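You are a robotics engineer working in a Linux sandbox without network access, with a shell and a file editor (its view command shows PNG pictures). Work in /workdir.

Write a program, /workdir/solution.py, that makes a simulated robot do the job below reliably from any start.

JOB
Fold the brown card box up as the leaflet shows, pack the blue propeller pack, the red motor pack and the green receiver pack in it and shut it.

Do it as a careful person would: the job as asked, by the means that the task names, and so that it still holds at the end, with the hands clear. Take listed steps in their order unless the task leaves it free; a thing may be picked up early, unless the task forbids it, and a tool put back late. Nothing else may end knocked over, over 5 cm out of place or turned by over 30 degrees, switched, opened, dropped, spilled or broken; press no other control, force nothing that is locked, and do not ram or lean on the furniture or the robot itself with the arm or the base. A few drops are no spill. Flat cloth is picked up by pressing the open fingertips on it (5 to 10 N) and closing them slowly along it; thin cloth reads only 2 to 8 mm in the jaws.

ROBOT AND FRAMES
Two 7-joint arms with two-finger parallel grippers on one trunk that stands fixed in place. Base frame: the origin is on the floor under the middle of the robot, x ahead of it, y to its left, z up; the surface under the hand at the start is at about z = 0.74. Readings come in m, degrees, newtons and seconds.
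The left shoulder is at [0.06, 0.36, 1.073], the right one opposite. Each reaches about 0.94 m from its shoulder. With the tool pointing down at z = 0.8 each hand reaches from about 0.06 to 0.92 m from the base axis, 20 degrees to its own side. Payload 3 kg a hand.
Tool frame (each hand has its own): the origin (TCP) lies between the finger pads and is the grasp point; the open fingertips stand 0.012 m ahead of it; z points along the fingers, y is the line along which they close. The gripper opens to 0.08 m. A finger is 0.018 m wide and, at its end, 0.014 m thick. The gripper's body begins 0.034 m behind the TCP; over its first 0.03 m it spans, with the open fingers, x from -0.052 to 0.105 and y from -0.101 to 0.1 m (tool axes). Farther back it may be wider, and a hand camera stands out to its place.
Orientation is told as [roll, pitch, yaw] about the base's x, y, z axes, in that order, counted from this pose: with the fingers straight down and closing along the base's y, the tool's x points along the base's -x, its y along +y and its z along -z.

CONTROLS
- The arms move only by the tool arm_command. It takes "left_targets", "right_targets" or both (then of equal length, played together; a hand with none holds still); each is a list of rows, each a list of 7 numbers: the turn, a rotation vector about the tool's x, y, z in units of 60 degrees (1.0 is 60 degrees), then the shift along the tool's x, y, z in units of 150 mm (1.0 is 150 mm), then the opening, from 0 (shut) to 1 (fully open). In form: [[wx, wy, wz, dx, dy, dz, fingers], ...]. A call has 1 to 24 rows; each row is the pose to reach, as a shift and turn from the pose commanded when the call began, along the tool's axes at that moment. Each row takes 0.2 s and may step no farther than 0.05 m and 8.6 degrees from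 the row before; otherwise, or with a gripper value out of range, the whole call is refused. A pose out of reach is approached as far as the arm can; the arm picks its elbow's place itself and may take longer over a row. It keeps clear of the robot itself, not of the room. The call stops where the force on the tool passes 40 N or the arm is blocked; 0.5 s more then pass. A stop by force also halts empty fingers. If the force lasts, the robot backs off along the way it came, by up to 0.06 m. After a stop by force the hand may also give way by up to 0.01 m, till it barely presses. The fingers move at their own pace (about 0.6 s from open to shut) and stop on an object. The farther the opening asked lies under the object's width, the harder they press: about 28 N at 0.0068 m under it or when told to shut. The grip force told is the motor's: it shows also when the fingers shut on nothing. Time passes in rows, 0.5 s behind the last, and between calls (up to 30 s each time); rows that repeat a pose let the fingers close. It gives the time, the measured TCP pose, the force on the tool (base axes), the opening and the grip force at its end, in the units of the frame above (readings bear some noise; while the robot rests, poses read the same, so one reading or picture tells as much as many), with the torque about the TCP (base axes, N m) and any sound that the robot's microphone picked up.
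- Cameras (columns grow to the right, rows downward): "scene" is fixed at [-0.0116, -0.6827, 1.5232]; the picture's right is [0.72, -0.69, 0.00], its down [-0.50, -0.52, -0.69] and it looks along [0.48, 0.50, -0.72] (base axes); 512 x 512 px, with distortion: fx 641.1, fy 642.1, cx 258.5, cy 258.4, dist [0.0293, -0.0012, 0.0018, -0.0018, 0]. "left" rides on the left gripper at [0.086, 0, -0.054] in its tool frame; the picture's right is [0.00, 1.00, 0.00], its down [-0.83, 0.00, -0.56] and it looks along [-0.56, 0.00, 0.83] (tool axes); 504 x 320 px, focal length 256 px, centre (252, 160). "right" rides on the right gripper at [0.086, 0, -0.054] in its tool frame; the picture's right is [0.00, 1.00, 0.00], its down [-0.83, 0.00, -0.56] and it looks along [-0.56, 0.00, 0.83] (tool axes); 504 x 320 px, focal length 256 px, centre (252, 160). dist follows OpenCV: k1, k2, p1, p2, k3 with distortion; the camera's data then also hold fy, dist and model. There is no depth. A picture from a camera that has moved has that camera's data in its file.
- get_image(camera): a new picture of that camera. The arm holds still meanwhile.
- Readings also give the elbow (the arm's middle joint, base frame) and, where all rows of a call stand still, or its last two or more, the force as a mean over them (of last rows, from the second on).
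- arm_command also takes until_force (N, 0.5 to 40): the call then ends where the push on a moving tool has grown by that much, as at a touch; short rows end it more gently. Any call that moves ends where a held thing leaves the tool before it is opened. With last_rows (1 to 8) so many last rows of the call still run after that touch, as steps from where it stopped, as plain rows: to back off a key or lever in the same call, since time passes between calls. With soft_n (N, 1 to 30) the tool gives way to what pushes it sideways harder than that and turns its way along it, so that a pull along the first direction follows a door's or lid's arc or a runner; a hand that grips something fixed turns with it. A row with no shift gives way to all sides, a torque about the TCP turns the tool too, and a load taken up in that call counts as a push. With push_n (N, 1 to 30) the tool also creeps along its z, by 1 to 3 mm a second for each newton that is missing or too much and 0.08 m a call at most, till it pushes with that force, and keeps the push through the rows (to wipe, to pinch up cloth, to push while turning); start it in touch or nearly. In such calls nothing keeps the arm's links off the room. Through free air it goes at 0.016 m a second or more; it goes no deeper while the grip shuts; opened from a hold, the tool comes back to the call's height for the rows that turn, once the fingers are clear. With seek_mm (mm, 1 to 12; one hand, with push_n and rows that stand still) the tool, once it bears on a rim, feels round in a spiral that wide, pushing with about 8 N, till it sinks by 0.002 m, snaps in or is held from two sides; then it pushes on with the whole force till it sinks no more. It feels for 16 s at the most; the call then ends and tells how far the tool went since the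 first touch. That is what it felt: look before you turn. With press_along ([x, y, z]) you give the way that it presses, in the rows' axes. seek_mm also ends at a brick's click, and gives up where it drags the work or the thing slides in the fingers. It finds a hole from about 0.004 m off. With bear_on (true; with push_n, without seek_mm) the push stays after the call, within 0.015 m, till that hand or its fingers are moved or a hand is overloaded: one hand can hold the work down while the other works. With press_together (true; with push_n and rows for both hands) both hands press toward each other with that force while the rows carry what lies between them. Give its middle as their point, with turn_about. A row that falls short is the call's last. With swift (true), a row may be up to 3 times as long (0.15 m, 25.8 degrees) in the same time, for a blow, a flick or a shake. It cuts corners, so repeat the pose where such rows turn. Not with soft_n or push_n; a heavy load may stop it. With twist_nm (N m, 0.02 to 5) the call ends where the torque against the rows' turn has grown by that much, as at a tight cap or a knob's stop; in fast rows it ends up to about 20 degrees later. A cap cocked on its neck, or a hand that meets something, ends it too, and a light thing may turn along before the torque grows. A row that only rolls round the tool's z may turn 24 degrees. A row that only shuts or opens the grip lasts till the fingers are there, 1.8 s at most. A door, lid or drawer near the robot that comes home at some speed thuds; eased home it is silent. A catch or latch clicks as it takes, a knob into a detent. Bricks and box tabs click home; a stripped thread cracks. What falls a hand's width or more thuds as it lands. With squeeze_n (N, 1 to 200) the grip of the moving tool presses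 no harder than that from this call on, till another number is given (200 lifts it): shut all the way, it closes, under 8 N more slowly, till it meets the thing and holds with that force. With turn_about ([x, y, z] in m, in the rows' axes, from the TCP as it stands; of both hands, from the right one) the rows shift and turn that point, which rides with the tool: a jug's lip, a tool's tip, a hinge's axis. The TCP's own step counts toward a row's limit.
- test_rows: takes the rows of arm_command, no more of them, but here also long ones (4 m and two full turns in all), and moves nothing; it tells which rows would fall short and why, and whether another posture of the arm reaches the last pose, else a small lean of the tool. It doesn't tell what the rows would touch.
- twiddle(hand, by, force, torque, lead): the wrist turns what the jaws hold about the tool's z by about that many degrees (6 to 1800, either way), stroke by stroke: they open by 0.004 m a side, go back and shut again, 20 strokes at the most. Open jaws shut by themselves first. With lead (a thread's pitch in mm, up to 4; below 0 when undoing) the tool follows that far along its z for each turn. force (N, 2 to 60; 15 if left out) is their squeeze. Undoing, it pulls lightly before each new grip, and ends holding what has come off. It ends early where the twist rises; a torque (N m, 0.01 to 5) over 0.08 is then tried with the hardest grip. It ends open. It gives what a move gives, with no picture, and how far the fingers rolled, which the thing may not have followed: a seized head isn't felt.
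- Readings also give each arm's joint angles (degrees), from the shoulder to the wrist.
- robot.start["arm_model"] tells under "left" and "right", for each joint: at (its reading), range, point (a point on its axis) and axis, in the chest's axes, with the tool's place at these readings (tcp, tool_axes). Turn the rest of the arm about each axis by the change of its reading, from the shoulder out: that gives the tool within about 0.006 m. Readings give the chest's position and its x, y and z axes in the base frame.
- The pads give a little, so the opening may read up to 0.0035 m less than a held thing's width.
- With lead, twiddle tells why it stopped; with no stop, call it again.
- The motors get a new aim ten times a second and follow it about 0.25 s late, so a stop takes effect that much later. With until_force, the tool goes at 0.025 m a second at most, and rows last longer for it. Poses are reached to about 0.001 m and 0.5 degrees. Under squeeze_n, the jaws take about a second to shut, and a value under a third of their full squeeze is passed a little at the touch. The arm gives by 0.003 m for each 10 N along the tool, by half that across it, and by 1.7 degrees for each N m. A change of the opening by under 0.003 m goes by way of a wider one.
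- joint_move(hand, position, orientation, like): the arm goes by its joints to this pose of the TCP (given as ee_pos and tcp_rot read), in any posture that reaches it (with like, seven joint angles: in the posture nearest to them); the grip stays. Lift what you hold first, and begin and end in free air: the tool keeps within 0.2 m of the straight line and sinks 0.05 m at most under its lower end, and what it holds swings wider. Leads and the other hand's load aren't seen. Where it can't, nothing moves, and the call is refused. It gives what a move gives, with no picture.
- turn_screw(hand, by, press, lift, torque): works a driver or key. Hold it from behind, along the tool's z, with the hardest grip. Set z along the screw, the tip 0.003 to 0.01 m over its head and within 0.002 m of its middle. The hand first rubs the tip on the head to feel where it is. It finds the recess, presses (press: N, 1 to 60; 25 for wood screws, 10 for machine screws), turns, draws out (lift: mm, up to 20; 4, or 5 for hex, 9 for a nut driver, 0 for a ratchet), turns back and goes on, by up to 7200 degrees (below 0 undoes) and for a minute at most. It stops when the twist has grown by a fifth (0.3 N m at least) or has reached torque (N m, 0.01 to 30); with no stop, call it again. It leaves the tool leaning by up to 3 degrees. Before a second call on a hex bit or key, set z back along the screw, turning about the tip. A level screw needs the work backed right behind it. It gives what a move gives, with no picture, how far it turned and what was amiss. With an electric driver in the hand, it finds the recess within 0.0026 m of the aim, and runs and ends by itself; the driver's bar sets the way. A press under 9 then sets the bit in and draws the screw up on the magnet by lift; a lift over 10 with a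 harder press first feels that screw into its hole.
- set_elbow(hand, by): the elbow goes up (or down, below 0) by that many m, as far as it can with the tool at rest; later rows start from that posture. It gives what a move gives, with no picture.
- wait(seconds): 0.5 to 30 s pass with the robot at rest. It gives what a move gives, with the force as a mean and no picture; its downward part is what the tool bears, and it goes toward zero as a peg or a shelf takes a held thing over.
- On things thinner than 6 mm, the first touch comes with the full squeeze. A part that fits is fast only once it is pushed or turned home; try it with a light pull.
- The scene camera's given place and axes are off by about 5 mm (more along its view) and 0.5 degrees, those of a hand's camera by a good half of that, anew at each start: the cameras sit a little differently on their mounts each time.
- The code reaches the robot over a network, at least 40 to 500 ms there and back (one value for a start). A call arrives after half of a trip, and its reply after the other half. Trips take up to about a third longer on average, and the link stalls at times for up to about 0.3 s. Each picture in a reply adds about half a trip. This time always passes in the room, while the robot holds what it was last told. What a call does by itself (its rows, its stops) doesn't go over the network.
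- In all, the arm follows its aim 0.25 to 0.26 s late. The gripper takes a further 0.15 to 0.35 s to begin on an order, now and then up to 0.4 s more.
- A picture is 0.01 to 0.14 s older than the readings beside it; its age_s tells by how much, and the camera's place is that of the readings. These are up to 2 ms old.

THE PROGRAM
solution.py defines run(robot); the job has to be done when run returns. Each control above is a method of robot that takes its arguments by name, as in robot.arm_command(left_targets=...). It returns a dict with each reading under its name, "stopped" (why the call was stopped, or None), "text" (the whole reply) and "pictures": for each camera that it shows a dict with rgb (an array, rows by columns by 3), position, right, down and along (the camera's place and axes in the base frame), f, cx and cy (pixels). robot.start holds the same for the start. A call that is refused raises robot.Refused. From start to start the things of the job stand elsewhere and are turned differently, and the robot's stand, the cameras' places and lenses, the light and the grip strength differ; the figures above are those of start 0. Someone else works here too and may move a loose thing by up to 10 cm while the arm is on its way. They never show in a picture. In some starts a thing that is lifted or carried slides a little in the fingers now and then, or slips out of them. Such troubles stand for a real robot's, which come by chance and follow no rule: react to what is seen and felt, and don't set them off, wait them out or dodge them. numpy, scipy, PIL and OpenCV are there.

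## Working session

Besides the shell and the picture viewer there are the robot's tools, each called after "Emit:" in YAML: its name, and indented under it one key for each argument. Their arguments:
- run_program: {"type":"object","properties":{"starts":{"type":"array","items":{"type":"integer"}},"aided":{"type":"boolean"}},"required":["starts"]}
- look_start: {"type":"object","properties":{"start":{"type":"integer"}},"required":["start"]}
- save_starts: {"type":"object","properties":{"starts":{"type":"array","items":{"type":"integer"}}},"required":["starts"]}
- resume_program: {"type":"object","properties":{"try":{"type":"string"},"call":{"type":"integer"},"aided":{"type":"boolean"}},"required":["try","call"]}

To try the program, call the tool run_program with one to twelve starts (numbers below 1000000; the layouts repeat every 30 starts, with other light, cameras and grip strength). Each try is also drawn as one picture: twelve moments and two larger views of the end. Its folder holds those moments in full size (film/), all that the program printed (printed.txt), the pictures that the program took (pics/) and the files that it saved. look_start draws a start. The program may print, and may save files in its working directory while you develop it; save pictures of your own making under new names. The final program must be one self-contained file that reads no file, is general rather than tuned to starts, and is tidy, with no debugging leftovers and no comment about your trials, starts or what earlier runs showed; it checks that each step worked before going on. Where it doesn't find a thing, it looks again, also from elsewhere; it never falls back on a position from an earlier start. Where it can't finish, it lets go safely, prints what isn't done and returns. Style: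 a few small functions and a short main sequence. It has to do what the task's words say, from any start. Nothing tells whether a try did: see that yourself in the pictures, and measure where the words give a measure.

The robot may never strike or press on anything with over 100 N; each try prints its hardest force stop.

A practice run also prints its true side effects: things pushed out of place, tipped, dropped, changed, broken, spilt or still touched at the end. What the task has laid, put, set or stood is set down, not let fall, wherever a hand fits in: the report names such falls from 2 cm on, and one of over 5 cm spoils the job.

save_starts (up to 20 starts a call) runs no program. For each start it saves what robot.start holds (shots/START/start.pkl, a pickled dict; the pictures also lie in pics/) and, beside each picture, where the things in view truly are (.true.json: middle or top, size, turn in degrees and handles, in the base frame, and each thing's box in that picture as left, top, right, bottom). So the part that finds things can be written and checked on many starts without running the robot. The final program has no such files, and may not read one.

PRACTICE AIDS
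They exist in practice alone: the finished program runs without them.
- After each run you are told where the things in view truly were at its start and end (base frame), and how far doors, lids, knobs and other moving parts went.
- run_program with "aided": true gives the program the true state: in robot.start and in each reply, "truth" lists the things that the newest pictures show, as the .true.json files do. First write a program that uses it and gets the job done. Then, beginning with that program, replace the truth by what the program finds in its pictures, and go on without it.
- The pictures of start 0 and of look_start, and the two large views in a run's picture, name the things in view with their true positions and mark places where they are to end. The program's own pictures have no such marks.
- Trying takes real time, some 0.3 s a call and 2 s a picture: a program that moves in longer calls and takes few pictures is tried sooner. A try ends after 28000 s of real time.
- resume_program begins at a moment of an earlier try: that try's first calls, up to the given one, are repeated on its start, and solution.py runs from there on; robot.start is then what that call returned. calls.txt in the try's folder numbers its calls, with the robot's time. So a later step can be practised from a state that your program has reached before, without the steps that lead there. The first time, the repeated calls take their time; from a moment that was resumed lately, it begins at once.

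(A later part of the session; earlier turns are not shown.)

```bash
cd /workdir; ls; wc -l src/*.py; cat src/main.py
```

```text
__pycache__
dev
mk.sh
old
parts.py
pics
runs
shots
solution.py
src
start0
   23 src/aided.py
   77 src/debug.py
  386 src/fold.py
  352 src/main.py
  170 src/motion.py
   43 src/scan.py
   12 src/t1.py
   34 src/t10.py
    9 src/t11.py
   13 src/t2.py
   21 src/t3.py
   21 src/t4.py
   31 src/t5.py
    8 src/t6.py
    2 src/t7.py
   14 src/t8.py
    9 src/t9.py
    8 src/tr.py
  373 src/vision.py
 1606 total


# ---------------------------------------------------------------- packing

GRIP_Z, CARRY_Z = 10, 76
GRIPPER = vec(*[(x, y, -34) for x in (-30, 30) for y in (-102, -50, 50, 102)], (-52, 0, -70), (105, -20, -40), (105, 20, -40))
Hold = namedtuple("Hold", "shift turn width rise lean", defaults=[0])


def outline(spot):
    """Points over the rectangle that something covers on the table."""
    return vec(*[spot.point(x * spot.size[0], y * spot.size[1]) for x, y in product(np.linspace(-0.5, 0.5, 5), repeat=2)])


def distances(points, spot):
    """How far each point lies outside of that rectangle."""
    return (np.abs(spot.local(points)[:, :2]) - np.divide(spot.size[:2], 2)).max(axis=1)


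def inside(box, margin=0):
    return box.sub(0, -2, 0, vec(140, 160) - margin)


def hand_at(spot, hold):
    return spot.sub(hold.shift, 0, hold.turn, (18, hold.width + 46))


def room(eyes, pack, spot, hold):
    """How much room the left hand has when it holds the pack so at that spot."""
    hand = hand_at(spot, hold)
    if not -150 < (hand.yaw + 180) % 360 - 180 < 66:
        return -100
    pose = hand.tip(0, 0, GRIP_Z + hold.rise)
    x, y, z = eyes.leaflet.local(pose.place + GRIPPER @ pose.axes.T).T
    taken = np.vstack([outline(hand), outline(spot)])
    walls = distances(outline(hand), inside(eyes.box))
    return min(np.maximum(0.5 * z - 0.866 * x, np.abs(y) - LEAFLET / 2).min(), TABLE_BACK - x.max(),
               np.linalg.norm(pose.place[:2] - SHOULDER["left"]) - 295, max(walls.min(), 4 - walls.max(), 4 * (GRIP_Z + hold.rise - WALL)),
               *[10 + distances(taken, at).min() for other, at in eyes.packs.items() if other != pack])


def best_hold(eyes, pack):
    spot = eyes.packs[pack]
    length, width, top = spot.size
    highest = top - (20 if top > WALL else 25)
    rises = {part: np.clip(top - 20 - (0.4 - part) * polar(pack.size[0], spot.slope)[1], top - 48, highest).clip(0) for part in (0, -0.25, 0.25)}
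    holds = [Hold(part * length, turn, width, rise, polar(min(spot.slope, 20), turn)[0]) for part, rise in rises.items() for turn in (0, 180)]
    holds += [Hold(0, turn, length, rises[0]) for turn in (90, -90) if length < 60 and spot.slope < 10]
    return max(holds, key=lambda hold: min(20, room(eyes, pack, spot, hold)) - abs(hold.shift) / 4 - hold.width / 8
               - 8 * eyes.hindered[pack, hold.shift, hold.width])


def holds_it(arms, hold):
    return abs(arms.pose("left").gap - hold.width) < 7


def find_pack(arms, eyes, pack):
    """Looks for a pack from high over several parts of the table."""
    beside = max(60, eyes.leaflet.origin[1] + 300 - eyes.box.origin[1])
    for x, y, yaw, lean in ((20, beside, 0, 10), (20, beside, 0, 24), (20, 60, 0, 20), (20, beside + 70, 0, 14), (100, 90, ACROSS["left"], 0)):
        view = work_line(eyes).tip(x, y, 250 - x / 2, yaw, 80, (lean, 0))
        arms.go("left", raised(arms.aim["left"], CARRY_Z + 20), level(view, CARRY_Z + 60), view, rest=1)
        if eyes.see_pack(pack):
            return
    if not eyes.see_leaning(pack):
        raise Trouble(f"the {pack.name} was not found")


def come_over(arms, eyes, pack):
    """Comes over a pack and looks whether it is still there."""
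    for _ in range(4):
        spot = eyes.packs[pack]
        over = hand_at(spot, best_hold(eyes, pack)).tip(0, 0, max(CARRY_Z, spot.size[2] + 20), gap=80)
        arms.go("left", raised(arms.aim["left"], CARRY_Z), drawn_in(eyes.box, over), over, rest=1)
        if not eyes.see_pack(pack):
            find_pack(arms, eyes, pack)
        if np.linalg.norm(eyes.packs[pack].origin - spot.origin) < 15:
            return
    raise Trouble(f"the {pack.name} does not keep its place")


def drag(arms, eyes, pack):
    """Presses lightly on a pack that lies too near the tray's walls for the fingers, and draws it away from them."""
    start, top = eyes.box.local(eyes.packs[pack].origin)[:2], eyes.packs[pack].size[2]
    beyond = np.abs(start) > (SIDE_X, WALL_Y)
    way = 30 * np.sign(start) * beyond if beyond.any() else (0, -15) - start
    arms.go("left", eyes.box.tip(*start, max(CARRY_Z, top + 20)), rest=4)
    arms.move(left=[eyes.box.tip(*start, GRIP_Z, pace=4)], rest=1, until_force=4)
    arms.go("left", arms.shifted("left", (0, 0, GIVE * (arms.force("left")[2] - 5))), rest=1)
    arms.move(left=[arms.shifted("left", eyes.box.axes @ (*way, 0), pace=4)], rest=1, push_n=4)


def pick(arms, eyes, pack):
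    """Grips the pack under the hand and lifts it."""
    hold = best_hold(eyes, pack)
    hand, gap = hand_at(eyes.packs[pack], hold), hold.width + np.clip(room(eyes, pack, eyes.packs[pack], hold), 8, 14)
    arms.go("left", *[hand.tip(0, 0, z + hold.rise, gap=gap, pace=pace) for z, pace in ((CARRY_Z, 40), (62, 10))], rest=1)
    if arms.move(left=[hand.tip(0, 0, GRIP_Z + hold.rise, gap=gap, pace=5)], rest=1, until_force=10):
        eyes.hindered[pack, hold.shift, hold.width] += 1
        raise Trouble(f"the fingers met something on their way round the {pack.name}")
    arms.grip("left", 0)
    if holds_it(arms, hold):
        arms.go("left", level(arms.aim["left"], 36 + hold.rise)._replace(pace=10))
    if not holds_it(arms, hold):
        raise Trouble(f"the {pack.name} is not in the fingers")
    return hold


def set_down(arms, eyes, pack, hold, spot, height):
    """Carries the held pack at `height` to the spot, lowers it till it stands, lets go and looks where it is."""
    def at(z, pace):
        return hand_at(spot, hold).tip(0, 0, z, lean=(hold.lean, 0), pace=pace)

    arms.go("left", raised(arms.aim["left"], height + hold.rise)._replace(pace=20), at(height + hold.rise, 25), rest=1)
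    if not holds_it(arms, hold):
        raise Trouble(f"the {pack.name} slipped out of the fingers")
    arms.move(left=[at(GRIP_Z + 14 + hold.rise, 10), at(GRIP_Z - 2, 3)], rest=1, until_force=6)
    arms.grip("left", hold.width + 7)
    arms.go("left", raised(arms.aim["left"], CARRY_Z)._replace(pace=20))
    if not eyes.see_pack(pack):
        find_pack(arms, eyes, pack)


def free_berths(eyes, pack):
    """The pack's berths at which the other packs leave room for it and the fingers."""
    others = np.vstack([outline(spot) for other, spot in eyes.packs.items() if other != pack])
    return [berth for berth in pack.berths if distances(others, eyes.box.sub(*berth, 0, vec(*pack.size) + (0, 36, 0))).min() > 0]


def on_floor(eyes, pack):
    """Whether the pack lies on the tray's floor, clear of the lid's wings and flap."""
    spot = eyes.packs[pack]
    return spot.slope < 10 and spot.size[2] < 45 and distances(outline(spot), inside(eyes.box, (13, 10))).max() < 0


def stowed(eyes, pack):
    return on_floor(eyes, pack) and all(on_floor(eyes, later) or free_berths(eyes, later) for later in PACKS[PACKS.index(pack) + 1:])


def stow(arms, eyes, pack):
    """Lays a pack in a berth; a long one that had to be taken by its ends is first laid beside the tray, for a new grip."""
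    arms.go("right", eyes.box.tip(40, -350, HIGH + 45, 0, 80, (24, -10)))
    come_over(arms, eyes, pack)
    spot, hindered = eyes.packs[pack], sum(count for (each, *_), count in eyes.hindered.items() if each == pack)
    if distances(outline(spot), inside(eyes.box)).min() < 35 and room(eyes, pack, spot, best_hold(eyes, pack)) < 3 + 6 * hindered:
        return drag(arms, eyes, pack)
    hold = pick(arms, eyes, pack)
    x, y, yaw = (*(free_berths(eyes, pack) or pack.berths)[0], 0) if hold.width < 50 else (20, 138, ACROSS["left"])
    set_down(arms, eyes, pack, hold, eyes.box.sub(x, y, yaw - hold.turn, eyes.packs[pack].size), CARRY_Z)


def in_the_way(spot, lane):
    return any(distances(outline(spot), part).min() < 0 for part in lane)


def put_aside(arms, eyes, pack, lane):
    """Moves a pack to a free spot beside the leaflet where each pack can still be gripped."""
    def ease(spot):
        eyes.packs[pack] = spot
        return sum(min(17, room(eyes, each, at, hold if each == pack else best_hold(eyes, each))) for each, at in eyes.packs.items())

    come_over(arms, eyes, pack)
    hold, start = pick(arms, eyes, pack), eyes.packs[pack]
    spots = [eyes.leaflet.sub(x, y, yaw - hold.turn, start.size)
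             for yaw, x, y in product((-90, 0), range(50, -121, -10), range(280, 381, 10))]
    spots = [spot for spot in spots if not in_the_way(spot, lane) and eyes.leaflet.local(outline(spot))[:, 1].max() < TABLE_LEFT]
    eyes.packs[pack] = max(spots, key=ease, default=start)
    set_down(arms, eyes, pack, hold, eyes.packs[pack], CARRY_Z if eyes.box.fold["far side"] > STARTED else 42)


def clear_lane(arms, eyes, goal, parts):
    """Tells whether the box's way to `goal` is free, or else moves a pack out of it; `parts` are the room that the box needs."""
    way = ((eyes.box.toward(goal, 0.5), 44), (goal, 0))
    lane = [frame.sub(0, 0, 0, np.subtract(part, less)) for frame, less in way for part in parts]
    for pack in sorted(PACKS, key=lambda pack: -eyes.packs[pack].origin[0]):
        if in_the_way(eyes.packs[pack], lane):
            put_aside(arms, eyes, pack, lane)
            return False
    return True


# ---------------------------------------------------------------- the job

BLANK_ROOM, TRAY_ROOM = ((275, 312), (205, 456)), ((190, 256),)


def work_line(eyes):
    """The box's place brought onto the line, in front of the leaflet, along which the hands have room all round it."""
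    return Frame(eyes.leaflet.origin[0] - 188, eyes.box.origin[1], 0)


def blank_goal(eyes):
    """Where both arms reach all round the blank, and it needs the least room from the packs."""
    x = work_line(eyes).origin[0]
    corners = np.vstack([outline(spot) for spot in eyes.packs.values()])
    free = min(corners[np.abs(corners[:, 0] - x) < 105, 1], default=1000) - 234
    return Frame(x, max(np.interp(x, (366, 414, 464, 514), (-90, -150, -180, -160)), min(eyes.box.origin[1], free, -20)), 0)


def blank_error(eyes):
    goal = blank_goal(eyes)
    return max(abs(goal.local(eyes.box.point(0, y))[0]) for y in (158, -325)), goal.local(eyes.box.origin)[1]


def blank_placed(eyes):
    (across, along), slack = blank_error(eyes), 3 if eyes.box.fold["far side"] > STARTED else 1
    return eyes.box.fold["front wall"] > 20 or (across < 7 * slack and -12 * slack < along < 8 * slack)


def place_blank(arms, eyes):
    box, goal, (across, along) = eyes.box, blank_goal(eyes), blank_error(eyes)
    if not clear_lane(arms, eyes, goal, BLANK_ROOM):
        return
    if across < 20 and along < -12:
        shove_blank(arms, box, -along)
    else:
        square_blank(arms, box, goal.sub(0, min(along, 0)))


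def tray_goal(eyes):
    """Where both arms reach the lid."""
    x = work_line(eyes).origin[0]
    return Frame(x, max(np.interp(x, (380, 410, 464, 514), (15, -85, -60, -20)), eyes.box.origin[1]), 0)


def tray_placed(eyes):
    error = max(np.linalg.norm(tray_goal(eyes).local(eyes.box.point(0, y)) - (0, y, 0)) for y in (0, -300))
    return eyes.box.fold["flap"] > 35 or error < (30 if eyes.box.fold["back wall"] > 6 else 14)


def place_tray(arms, eyes):
    goal = tray_goal(eyes)
    if clear_lane(arms, eyes, goal, TRAY_ROOM):
        slide(arms, eyes.box, goal)


def shut(arms, eyes):
    swing_lid(arms, eyes.box)
    if not eyes.see_box({"back wall": 91, "lid": 61}, ["left"]):
        raise Trouble("the box was not seen with its lid ajar")
    tuck_flap(arms, eyes.box)


Step = namedtuple("Step", "name act done expect tries", defaults=[{}, 3])


def folding(act, args, least, expect):
    """A step that is done once the first panel in `expect` stands at that angle at least."""
    panel = next(iter(expect))
    return Step(f"fold the {panel} to {expect[panel]} degrees", lambda arms, eyes: act(arms, eyes.box, *args),
                lambda eyes: eyes.box.fold[panel] > least, expect)


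TRAY = [Step("lay the blank straight", place_blank, blank_placed, tries=12),
        *[folding(start_side, [side], STARTED, {f"{name} side": 19}) for side, name in SIDES],
        *[folding(fold_side, [side], 50, {f"{name} side": 63}) for side, name in SIDES],
        *[folding(fold_ear, [side, end], 60, {f"{name} {part} ear": 90}) for end, part in ENDS for side, name in SIDES[::-1]],
        folding(raise_front, [], 21, {"front wall": 33, "wall top": 17, "inner wall": 4})]
LOCK = [Step("lock the front wall", lambda arms, eyes: lock_front(arms, eyes.box), lambda eyes: eyes.arms.clicks > 1 and eyes.box.fold["front wall"] > 82,
             {"front wall": 90, "wall top": 85, "inner wall": 95, "far side": 90, "near side": 90}, 2)]
COVER = [Step("draw the tray along", place_tray, tray_placed, tries=7),
         Step("turn up the flap's edge", lambda arms, eyes: start_flap(arms, eyes.box),
              lambda eyes: eyes.box.fold["flap"] > STARTED or eyes.box.fold["back wall"] > 6, {"flap": 20}),
         folding(raise_back, [], 12, {"back wall": 30, "lid": 6}),
         *[folding(start_wing, [side], STARTED, {f"{name} wing": 19}) for side, name in SIDES],
         *[folding(fold_wing, [side], 70, {f"{name} wing": 90, "flap": 8, "back wall": 24}) for side, name in SIDES],
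         folding(fold_flap, [], 35, {"flap": 49, "back wall": 33})]
PACKING = [Step(f"pack the {pack.name}", partial(stow, pack=pack), partial(stowed, pack=pack), tries=7) for pack in PACKS]
SHUTTING = [Step("shut the lid", shut, lambda eyes: eyes.box.fold["lid"] > 82, {"back wall": 88, "lid": 91, "flap": 87})]


def let_go(arms):
    """Sets down a pack that is still held, and opens the fingers a little where they hold something."""
    if arms.aim["left"].gap == 0 and arms.pose("left").gap > 14:
        arms.move(left=[level(arms.aim["left"], GRIP_Z - 2)._replace(pace=8)], until_force=6)
    for hand in HANDS:
        gap = arms.pose(hand).gap
        arms.move(**{hand: [arms.shifted(hand, gap=min(80, gap + 14) if gap > 0.8 else 0)]}, rest=1, squeeze_n=200)


def stand_back(arms, eyes, lid_up=False, higher=0):
    """Brings the hands to where their cameras see the whole box."""
    line, (height, view) = work_line(eyes), (HIGH + 20, HIGH + 45) if lid_up else (CLEAR, HIGH)
    try:
        travel(arms, line, height, **{hand: line.tip(22, LANE[hand], view + higher, 0, 80, (24, 0)) for hand in HANDS})
    finally:
        for hand in HANDS:
            if fingertips(arms.pose(hand))[2] > TABLE + HIGH - 20:
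                arms.unwind(hand)


def look_over(arms, eyes, expect):
    """Stands back and looks at the box, if need be again and from higher up."""
    for higher in (0, 10, 70, 130):
        try:
            stand_back(arms, eyes, max(eyes.box.fold["back wall"], expect.get("back wall", 0)) > 6, higher)
            if eyes.see_box(expect):
                return
        except Trouble as trouble:
            print(f"While standing back: {trouble}")
    raise Trouble("the box was not found")


def work(arms, eyes, steps):
    """Does the first step that is not done yet and looks at the outcome, unless it was felt, till all are done."""
    tries = Counter()
    while step := next((step for step in steps if not step.done(eyes)), None):
        tries[step.name] += 1
        if tries[step.name] > step.tries:
            raise Trouble(f"could not {step.name}")
        try:
            felt = step.act(arms, eyes)
        except Trouble as trouble:
            print(f"While trying to {step.name}: {trouble}")
            felt = let_go(arms)
        eyes.believe(eyes.folded(step.expect if felt else {}))
        look_over(arms, eyes, {} if felt else step.expect)


def survey(arms, eyes):
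    """Finds the things from high up, and then views the blank from two more ways with each hand to set the cameras right."""
    for y in (-60, -10, -110, -60):
        high = {hand: Frame(390, y, 0).tip(0, 1.15 * LANE[hand], 290, 0, 80, (20, 0)) for hand in HANDS}
        arms.both(**{hand: [arms.shifted(hand, (420 - arms.aim[hand].place[0], 0, 0)), high[hand]] for hand in HANDS}, rest=1)
        if not eyes.find_things(views := eyes.views()):
            continue
        arms.both(**{hand: [work_line(eyes).tip(25, LANE[hand], HIGH - 30, ACROSS[hand], 80)] for hand in HANDS}, rest=1)
        views += eyes.views()
        stand_back(arms, eyes)
        if eyes.find_things(views + eyes.views()):
            break
    else:
        raise Trouble("the blank and the leaflet were not found")
    for pack in PACKS:
        if pack not in eyes.packs:
            find_pack(arms, eyes, pack)


def run(robot):
    arms = Arms(robot)
    eyes = Eyes(arms)
    to_do = {"fold up the tray": TRAY, "lock the front wall": LOCK, "crease the lid": COVER, "pack the packs": PACKING, "shut the box": SHUTTING}
    try:
        survey(arms, eyes)
        for name in list(to_do):
            work(arms, eyes, to_do[name])
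            del to_do[name]
        print("The box is folded, packed and shut.")
    except (Trouble, robot.Refused) as trouble:
        let_go(arms)
        arms.move(**{hand: [raised(arms.aim[hand], CLEAR + 30)] for hand in HANDS})
        print(f"Stopped: {trouble}. Not done: {', '.join(to_do)}.")
```

```bash
cd /workdir; cat src/fold.py
```

```text
# ---------------------------------------------------------------- folding

CARD, WALL, SIDE_X, WALL_Y, EAR_Y = 3.0, 51.0, 71.5, 86.5, 83.3
INNER_Y, LID, WING_X, WING, FLAP = 144.4, 162.9, 67.2, 43.3, 43.2
ACROSS = {"left": -90, "right": 90}
AWAY = {"left": 1, "right": -1}
OTHER = {"left": "right", "right": "left"}
LANE = {"left": 100, "right": -190}
SIDES, ENDS = ((1, "far"), (-1, "near")), ((1, "front"), (-1, "back"))
SHOULDER = {"left": (60, 360), "right": (60, -360)}
HIGH, GIVE, STARTED = 170.0, 0.37, 13
LEAFLET, TABLE_LEFT, TABLE_BACK = 420.0, 392.0, 185.0


def fingertips(pose):
    return pose.place + 12 * pose.axes[:, 2]


def level(pose, height):
    """The pose straight over or under this one with the fingertips at that height."""
    return pose._replace(place=pose.place + (0, 0, TABLE + height - fingertips(pose)[2]), pace=45)


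def raised(pose, height):
    return max(pose._replace(pace=45), level(pose, height), key=lambda choice: choice.place[2])


def drawn_in(box, pose):
    """The pose brought toward the robot till the wrist may rise without meeting the shelf over the table's back."""
    return pose._replace(place=pose.place - (max(0, pose.place[0] - box.origin[0] - 130), 0, 0))


def travel(arms, box, height=CLEAR, **goals):
    """Brings the hands up, apart and over their new poses, so that they only turn where they are clear of each other."""
    def aside(hand, pose):
        x, y, z = box.local(pose.place)
        return pose._replace(place=box.point(np.clip(x, -20, 80), AWAY[hand] * max(AWAY[hand] * y, abs(LANE[hand])), z))

    paths = {}
    for hand, goal in goals.items():
        low, goal = raised(arms.aim[hand], CLEAR), raised(goal, height)
        start = raised(drawn_in(box, low), height)
        paths[hand] = [arms.shifted(hand, (0, 0, 8), pace=8), low, drawn_in(box, low), start, aside(hand, start), aside(hand, goal), goal]
    arms.both(**paths)


def pinning(spot, z=CARD, gap=80, lean=-22):
    """The pose that touches the card at `spot` and height z, with the wrist leaning out of the way."""
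    return spot.tip(0, 0, z + 0.15 * abs(lean), 0, gap, (lean, 0))


def with_lid(box, hand, poses):
    """Both hands' ways up from these poses, along the arc of the spot where that hand holds the sprung lid down."""
    touch = poses[hand]
    reach = abs(touch.axes[1, 1]) * touch.gap / 2 + 10 - WALL_Y - box.local(fingertips(touch))[1]
    arc = [box.axes @ (0, *polar(reach, 180 - angle) + (reach, 25)) for angle in np.linspace(0, box.fold["back wall"] + 5, 8)]
    return {each: [pose._replace(place=pose.place + shift, pace=12) for shift in arc] for each, pose in poses.items()}


def let_lid_up(arms, box, hand):
    """Lets the lid rise again under that hand, and eases the tray, which has rocked up meanwhile, back onto the table."""
    arms.both(**with_lid(box, hand, arms.aim))
    travel(arms, box, HIGH + 20, left=box.tip(0, 125, 0), right=box.tip(0, -260, 0))
    arms.go("left", box.tip(0, 125, 100), box.tip(0, 125, 25, pace=12))


def pin(arms, box, hand, touch, ready, force=(0, 0, 28), height=CLEAR):
    """Presses the box down at the pose `touch` till that hand bears `force`, while the other hand comes over the pose `ready`."""
    goals = {hand: touch, OTHER[hand]: ready}
    if box.fold["back wall"] > 6 and box.local(touch.place)[1] < -WALL_Y:
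        ways = with_lid(box, hand, goals)
        travel(arms, box, HIGH + 20, **{each: way[-1] for each, way in ways.items()})
        arms.both(**{each: way[::-1] for each, way in ways.items()})
    else:
        travel(arms, box, height, **goals)
    steps = ((25, 45), (4, 11), (-1, 1.3), (-GIVE * (force[2] - 7), 2.5))
    arms.go(hand, *[touch._replace(place=touch.place + (0, 0, z), pace=pace) for z, pace in steps], rest=2)
    for _ in range(4):
        excess = arms.force(hand) - force
        if (np.abs(excess) > (4, 4, 2.5)).any():
            arms.go(hand, arms.shifted(hand, GIVE * np.clip(excess, -10, 10) * (0.8, 0.8, 1)), rest=2)


def pin_end(arms, box, hand, y, ready, force=28, height=CLEAR, **how):
    pin(arms, box, hand, pinning(box.sub(0, y, ACROSS[hand]), **how), ready, (-2, 0, force), height)


def lowered(pose):
    return [pose._replace(place=pose.place + (0, 0, z), pace=pace) for z, pace in ((18, 45), (4, 8), (0, 2))]


def square_blank(arms, box, goal):
    """Pushes the flat blank sideways to `goal` by its edges, with one finger at each end."""
    front, back = (np.sign(goal.local(box.point(0, y))[0]) for y in (158, -325))
    choices = [(69, -325, 0)] if back > 0 else [(-69, -325, 25), (-130, -105, 25)][:1 if box.fold["near side"] > STARTED else 2]
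    spots = {"left": (front * (SIDE_X + 9), 158, -24 * (goal.local(box.point(0, 158))[0] > 40)),
             "right": max(choices, key=lambda spot: np.linalg.norm(box.point(*spot[:2])[:2] - SHOULDER["right"]))}
    starts = {hand: box.tip(x + 9 * np.sign(x), y + 5 * AWAY[hand], 1.5 + 0.155 * abs(lean), lean=(lean, 0))
              for hand, (x, y, lean) in spots.items()}
    travel(arms, box, **starts)
    arms.both(**{hand: lowered(start) for hand, start in starts.items()})
    arms.both(**{hand: [goal.tip(x, y, 1.5 + 0.155 * abs(lean), lean=(lean, 0), pace=8)] for hand, (x, y, lean) in spots.items()})


def shove_blank(arms, box, way):
    """Pushes the flat blank lengthwise by the end of its flap."""
    def fingers(y, z):
        return box.tip(0, y - WALL_Y - WALL - LID - FLAP, z, ACROSS["right"], 60, (0, -4), (-9, 0), 12)

    travel(arms, box, left=box.tip(0, 200, HIGH), right=fingers(-10, 0))
    arms.go("right", *lowered(fingers(-10, 2.5)), rest=1)
    height = 2.5
    for y in (*np.linspace(-6, way, 2 + int(way / 30)), way - 8):
        height += np.clip(max(TABLE + 1.3 - fingertips(arms.pose("right"))[2], GIVE * (arms.force("right")[2] - 3)), -1.5, 1.5)
        arms.go("right", fingers(y, height), rest=1)


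def lift_edge(arms, hand, hinge, finger, length, force):
    """Slides a fingertip up to a flat panel's free edge, pushes it toward its crease and lifts it by friction.

    `finger` makes a pose of the tip's distance from the crease and its height.  Tells whether the edge was felt up to the top.
    """
    def go(*steps):
        poses = [finger(x, z)._replace(pace=pace) for x, z, pace in steps]
        arms.go(hand, *[pose._replace(place=pose.place + (0, 0, low)) for pose in poses], rest=2)
        return arms.force(hand) @ hinge.axes

    skim = 1.5 if hinge.axes[0, 0] < -0.5 else 0.8  # from the robot's side the fingertip has to pass over the table's edge
    depth, low = -7.5, skim + 0.7
    push, _, bearing = go((length + 6, 20, 45), (length + 6, 3, 8), (length + 6, 0, 1.5))
    while push < force:
        depth, low = depth + 1.5, low + np.clip(max(GIVE * (bearing - 2.5), TABLE + skim - fingertips(arms.pose(hand))[2]), -1.5, 1.5)
        if depth > 22:
            raise Trouble("the card's edge was not felt")
        push, _, bearing = go((length - depth, 0, 1.5))
    arc = [polar(length, tilt) - (depth - np.interp(tilt, (20, 50), (0, push / 3.5 - 2)), 0) for tilt in np.linspace(3, 50, 14)]
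    return go(*[(x, z, 40) for x, z in arc])[0] > 3


def crack(arms, box, hand, touch, hinge, yaw, length, force):
    """Starts a fold with the side of the shut fingers while the other hand pins the card, and tells whether it was felt to give."""
    def finger(x, z):
        return hinge.tip(x, 0, z, yaw, 0, (np.clip(z / 2 - 4, -2, 12), 0), (polar(9, yaw)[0], 0), 6)

    pin(arms, box, OTHER[hand], touch, finger(length + 6, 0), hinge.axes @ (-force / 3, 0, 30))
    felt = lift_edge(arms, hand, hinge, finger, length, force)
    arms.go(hand, *[finger(*polar(length, tilt) - (0, 2)) for tilt in np.linspace(50, 15, 7)], finger(length + 8, 10))
    return felt


def crack_across(arms, box, side, x, y, length):
    """Starts a fold at the far or the near side, pinning the card in line with the push."""
    if side > 0:
        return crack(arms, box, "right", pinning(box.sub(-35, y + 25), lean=-20), box.sub(x, y - 20), 0, length, 16)
    return crack(arms, box, "left", pinning(box.sub(35, y - 25), lean=25), box.sub(-x, y + 20, 180), 180, length, 16)


def crease(arms, box, hand, touch, side, hinge, y, length, angle, lean=0):
    """Folds a started panel at one side over to `angle` with a finger's pad, and lets it spring back."""
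    def pad(x, z, pace=40):
        return box.tip(side * (hinge + x - 25), y, z + 0.15 * lean, ACROSS[hand], 50, (0, lean * AWAY[hand]), pace=pace)

    def pushing(tilt, pace=8):
        along = polar(length - 1.2, tilt) - (0, 10.8) if tilt < 90 else polar(length - 12, tilt)
        return pad(*along + polar(CARD / 2, tilt - 90) + (0, CARD / 2), pace)

    pin(arms, box, OTHER[hand], touch, pad(length + 5, 0))
    arms.go(hand, pad(length + 5, 26), pad(length + 5, 7, 8))
    for part in np.array_split(np.arange(angle, 16, -8)[::-1], 2):
        arms.go(hand, *[pushing(tilt) for tilt in part], rest=1)
    arms.go(hand, pad(12, length - 8, 12), pad(12, 70))


def start_side(arms, box, side):
    return crack_across(arms, box, side, SIDE_X, 0, WALL)


def fold_side(arms, box, side):
    crease(arms, box, "left", pinning(box.sub(0, -155, ACROSS["right"])), side, SIDE_X, 20, WALL, 130)


def fold_ear(arms, box, side, end):
    """Sweeps one ear round and then pinches it toward its side wall, so that it comes to rest square."""
    def jaws(x, y, gap, z=35, pace=40):
        return box.tip(side * x, end * y, z, ACROSS[hand], gap, (0, 10 * AWAY[hand]), pace=pace)

    def behind(angle, z=35):
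        hinge, radius = np.interp(angle, (110, 130), (78, SIDE_X)), np.interp(angle, (25, 70), (48, 40))
        along, facing = polar(1, 90 + angle), polar(1, angle)
        x, y = (hinge, EAR_Y) + radius * along + (CARD / 2 + np.abs(facing) @ (7, 9)) * facing
        gap = np.interp(angle, (35, 88, 108, 128, 145, 165), (0, 60, 60, 46, 33, 20))
        return jaws(x + 7 + gap / 2, y, gap, z)

    hand, pinned = ("left", -155) if end > 0 else ("left", -250) if side < 0 else ("right", 177)
    pin_end(arms, box, OTHER[hand], pinned, jaws(117, 131, 0))
    arms.go(hand, jaws(117, 131, 0, pace=20), jaws(97, 131, 0, pace=10), *map(behind, (5, 20, 35, *np.linspace(41, 88, 9))), rest=2)
    arms.go(hand, *map(behind, np.linspace(94, 160, 12)), *[jaws(68, 47, gap) for gap in (20, 20, 15)], rest=2)
    arms.go(hand, *map(behind, np.linspace(155, 85, 8)), behind(85), behind(85, z=85))


def raise_front(arms, box):
    """Stands the front wall up by its far edge and lets it spring back."""
    def finger(y, z, lean=(0, 0), pace=8):
        return box.tip(0, y, z, ACROSS["left"], 0, lean, (-9, 0), pace)

    def around(radius, angle, lower=0):
        lean = np.interp(angle, (15, 45), (0, 24)), np.interp(angle, (25, 55, 95), (0, 17, 39))
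        return finger(*(WALL_Y, CARD / 2 - lower) + polar(radius, angle), lean, 16)

    crack(arms, box, "left", pinning(box.sub(0, -26, ACROSS["right"]), lean=-10), box.sub(0, 133, 90), 180, 61, 8)
    arms.go("left", finger(199, 7), finger(187, 10), *[around(np.interp(a, (15, 25, 40), (102, 98, 97)), a, 12) for a in range(17, 56, 3)], rest=1)
    arms.go("left", *[around(86, a) for a in range(54, 100, 5)], rest=1)
    arms.go("left", *[around(88, a) for a in (85, 70, 55)], finger(160, 60, (22, 16), 16), finger(186, 60, (18, 12), 16), finger(190, 110, (18, 8), 16))


def on_ears(box, angle, over=0, pace=4):
    """The right hand's pose on the two back ears when the side walls stand at that angle."""
    x, z = polar(42, angle) + polar(45, angle + 90)
    return box.tip(0, -84, z + over - np.interp(angle, (60, 90), (1.5, 3)), ACROSS["right"], 2 * (SIDE_X + x - 14), (0, -20), pace=pace)


def hold_sides(arms, box):
    """Draws both back ears down and together till the side walls stand upright."""
    arms.go("right", on_ears(box, 60, 16, 15), *[on_ears(box, angle) for angle in np.linspace(60, 90.5, 14)], rest=3)
    _, y, z = box.local(fingertips(arms.pose("right")))
    if arms.force("right")[2] < 6 or abs(z - 0.36 * (y + EAR_Y) - 45.4) > 2.5:
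        raise Trouble("the side walls did not come upright")


def roll_front(arms, box):
    """Rolls the front wall over the ears and pinches its two halves together, while the right hand holds the side walls."""
    def jaws(inner, outer, z, pace=8):
        return box.tip(0, (inner + outer) / 2, z, 0, outer - inner, pace=pace)

    def leading(y, z, pace=8):
        return jaws(y + 14, y + 74, z, pace)

    def closing(*steps):
        return [jaws(*step) for step in steps for _ in range(2)]

    def trailing(y, z, gap, lean, pace=8):
        return box.tip(0, y, z, 0, gap, (0, lean), (0, gap / 2), pace)

    travel(arms, box, 110, left=leading(190, 0), right=on_ears(box, 60))
    hold_sides(arms, box)
    if box.fold["wall top"] + box.fold["inner wall"] > 65:
        arms.go("left", trailing(150, 80, 80, 35, 30), trailing(135, 28, 80, 35, 15),
                *[trailing(*p) for p in ((120, 30, 80, 35), (100, 35, 76, 33), (89, 40, 62, 28), (92, 45, 55, 10))], rest=1)
    else:
        arms.go("left", leading(190, 52, 20), *[leading(*(WALL_Y, CARD / 2) + polar(max(89, 105 - a / 4), a)) for a in range(34, 91, 7)], rest=1)
        arms.go("left", *[leading(*p) for p in ((75, 90), (62, 89), (50, 87), (40, 83), (31, 76), (26, 68), (25, 61), (25, 56))], rest=1)
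    arms.go("left", *closing((41.5, 95, 48), (45, 93, 41), (50, 91, 35), (54, 90, 28), (54, 90, 20), (54, 90, 12)), rest=2)
    arms.both(left=closing((59, 90, 12), (64, 90, 13), (69, 90, 15), (74, 90, 17), (78, 89, 19), (EAR_Y - 2, EAR_Y + 2, 19)),
              right=[on_ears(box, 90.5, 3), on_ears(box, 88.5, 5.5)], rest=2)
    arms.go("right", on_ears(box, 88.5, 30, 8))


def lock_front(arms, box):
    """Rolls the front wall in and presses on it with the palm till both tabs click; the fingers' opening steers the tabs to their slots."""
    def press(gap, z):
        z = max(z, fingertips(arms.pose("left"))[2] - TABLE - 9)
        arms.move(left=[box.tip(0, EAR_Y, z, 0, gap, pace=2)], rest=3)

    roll_front(arms, box)
    for steps in (((8.6, 18), (8.6, 4), (8.6, -1)), ((13, 11), (4, 12), (7.8, 12), (7.8, 4), (7.8, -1)),
                  ((13, 11), (10, 6), (6, 5), (0, 4), (9, -1))) * 2:
        for step in steps:
            if arms.clicks < 2:
                press(*step)
    press(28, 8)
    if arms.clicks < 2:
        raise Trouble("the front wall's tabs did not click home")


def slide(arms, box, goal):
    """Draws the tray to `goal` by its front wall."""
    def jaws(frame, gap, pace=40):
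        return frame.tip(0, EAR_Y, 30, 0, gap, pace=pace)

    travel(arms, box, left=jaws(box, 36))
    arms.go("left", jaws(box, 36, 15))
    if not 5 < arms.grip("left", 0, 15) < 16:
        raise Trouble("the front wall is not in the fingers")
    arms.go("left", jaws(goal, 0, 12), rest=2)
    arms.grip("left", 36)


def lid_point(wall, lid, along, across=0):
    """Where (y, z) a point of the lid is, with the back wall and the lid folded by these angles."""
    y, z = (WALL_Y, CARD / 2) + polar(WALL, wall) + polar(along, wall + lid) + polar(across, wall + lid + 90)
    return -y, z


def on_lid(box, wall, lid, along=151, across=-CARD / 2, pace=16):
    """The right hand's pose with its fingertips on the outside of the lid."""
    return box.tip(0, *lid_point(wall, lid, along, across), ACROSS["right"], 64, (0, -50), (-9, 0), pace)


def start_flap(arms, box):
    """Turns the flap's edge up a little, so that a finger gets under the lid."""
    return crack(arms, box, "right", pinning(box.sub(0, -200, ACROSS["left"]), lean=-10), box.sub(0, -WALL_Y - WALL - LID, -90), 180, FLAP, 14)


def raise_back(arms, box):
    """Lifts the lid by the flap's edge, stands the back wall up by it and lets it spring back."""
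    def finger(radius, angle, pace=16):
        x, z = polar(radius, angle)
        return box.tip(0, -WALL_Y - x, z, ACROSS["right"], 64, (0, -np.interp(z, (0, 60), (20, 50))), (-9, 0), pace)

    under = max(2, box.fold["back wall"])
    pin_end(arms, box, "left", 76, finger(272, under), 26, HIGH, z=54, lean=-36)
    arms.go("right", *lowered(finger(272, under)), finger(243, under, 4), *[finger(243, angle, 8) for angle in np.linspace(under, 40, 6)], rest=1)
    arms.go("right", *[on_lid(box, angle, 21, 180) for angle in np.linspace(32, 90, 10)], rest=3)
    arms.go("right", *[on_lid(box, angle, 0, 180) for angle in np.linspace(97, 22, 11)], on_lid(box, 22, 0, 240))


def start_wing(arms, box, side):
    felt = crack_across(arms, box, side, WING_X, -236, WING)
    let_lid_up(arms, box, "left" if side > 0 else "right")
    return felt


def fold_wing(arms, box, side):
    crease(arms, box, "left", pinning(box.sub(0, -330, ACROSS["right"]), gap=70), side, WING_X, -240, WING, 177, 17)
    let_lid_up(arms, box, "right")


def fold_flap(arms, box):
    """Takes the flap between the fingers, stands the back wall up by it and then creases it."""
    def fork(wall, lid, flap, heading, gap=6, out=-14, pace=15):
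        y, z = lid_point(wall, lid, LID + polar(28, flap)[0], polar(28, flap)[1]) + polar(out, 180 - heading)
        return box.tip(30, y, z, 0, gap, (0, heading - 90), pace=pace)

    def turned(wall, lid, heading, **how):
        return fork(wall, lid, heading - wall - lid, heading, **how)

    wall, lid, flap = (box.fold[name] for name in ("back wall", "lid", "flap"))
    pin_end(arms, box, "left", 76, fork(wall, lid, flap, 55, 56, 70), 26, 140, z=54, lean=-36)
    arms.go("right", fork(wall, lid, flap, 55, 56, 70, 40), fork(wall, lid, flap, 55, 56), rest=1)
    arms.go("right", *[fork(wall + (45 - wall) * k, lid + (8 - lid) * k, flap, 55, 56 - 50 * k) for k in np.linspace(0, 1, 12)], rest=2)
    arms.go("right", *[turned(a, 10, max(55, a - 5)) for a in np.linspace(48, 92, 12)], rest=2)
    arms.go("right", *[turned(a, 8, 87 + (92 - a) * 0.62) for a in np.linspace(88, 24, 12)], rest=2)
    arms.go("right", *[turned(a, 8, 110) for a in (30, 36, 42, 48, 54)], rest=1)
    arms.go("right", *[turned(a, 4, a + 55) for a in (48, 42, 36)], turned(32, 2, 87, gap=50), rest=2)
    arms.go("right", turned(32, 2, 87, gap=50, out=50, pace=30))


def swing_lid(arms, box):
    """Pushes the lid up and over with the right hand, and holds it ajar."""
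    def pushing(swing, *place):
        lid = max(box.fold["lid"], np.interp(swing, (35, 65), (0, 10)), swing - 91)
        return on_lid(box, swing - lid, lid, *place)

    swing = box.fold["back wall"] + box.fold["lid"] - 8
    behind = pushing(swing + 8, 250, 25, 40)
    pin_end(arms, box, "left", 78, behind, 18, 180, z=54, lean=-38)
    arms.go("right", behind, pushing(swing, 215, -CARD / 2, 30), pushing(swing), rest=1)
    arms.go("right", *map(pushing, np.linspace(swing, 133, 24)), rest=1)
    arms.go("left", arms.shifted("left", box.axes @ (0, 8, 10), pace=6), arms.shifted("left", box.axes @ (0, 70, 30), pace=20),
            box.tip(0, 170, 150, 0, 34, (0, 34)))
    arms.go("right", *[pushing(swing)._replace(pace=8) for swing in np.linspace(137, 152, 5)], rest=1)


def tuck_flap(arms, box):
    """Takes the lid over with the left hand, bends the flap in behind the front wall and presses the lid shut."""
    def astride(lid, flap, inner=(-25, -CARD / 2), pace=5):
        """One fingertip's edge is on the flap; the other is at `inner`, told along and into the lid from the flap's crease."""
        outer = polar(22, flap) + polar(CARD / 2, flap - 90)
        gap, tilt = np.linalg.norm(outer - inner), np.degrees(np.arctan2(*(outer - inner)[::-1]))
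        return box.tip(0, *lid_point(90, lid, *outer + (LID, 0)), 0, gap, (0, tilt + lid - 90), (0, gap / 2), pace)

    def pressing(lid, lean, pace=3):
        gap = astride(lid, 106).gap
        return box.tip(0, *lid_point(90, lid, LID - 25, -CARD / 2), 0, gap, (0, lean), (0, -gap / 2), pace)

    def backing(away, z=47, pace=5):
        return box.tip(0, -WALL_Y - away, z, ACROSS["right"], 64, (0, -32), (-9, 0), pace)

    arms.go("left", astride(52, 49, (7, -17.5), 30), astride(62, 52, (-1, -13.5)), rest=1)
    arms.go("right", on_lid(box, 91, 61, 120, -20), backing(20, 117, 30), backing(20, pace=20), backing(0), rest=1)
    arms.go("left", *[astride(62, 52, inner) for inner in ((-3, -17), (-5, -20.5), (-8, -23), (-25, -10))], astride(62, 52), rest=1)
    arms.go("left", *[astride(62 + 3 * k, 52 + 54 * k) for k in np.linspace(0.1, 1, 10)], rest=2)
    arms.go("left", *[astride(lid, 106, pace=3) for lid in (69, 73, 77)], rest=2)
    arms.go("left", pressing(78, 30), pressing(79.5, 24), pressing(82, 10), pressing(85, 0), pressing(89.3, -3, 2), rest=2)
    arms.both(left=[pressing(80, -3)], right=[backing(15, pace=3)])
```

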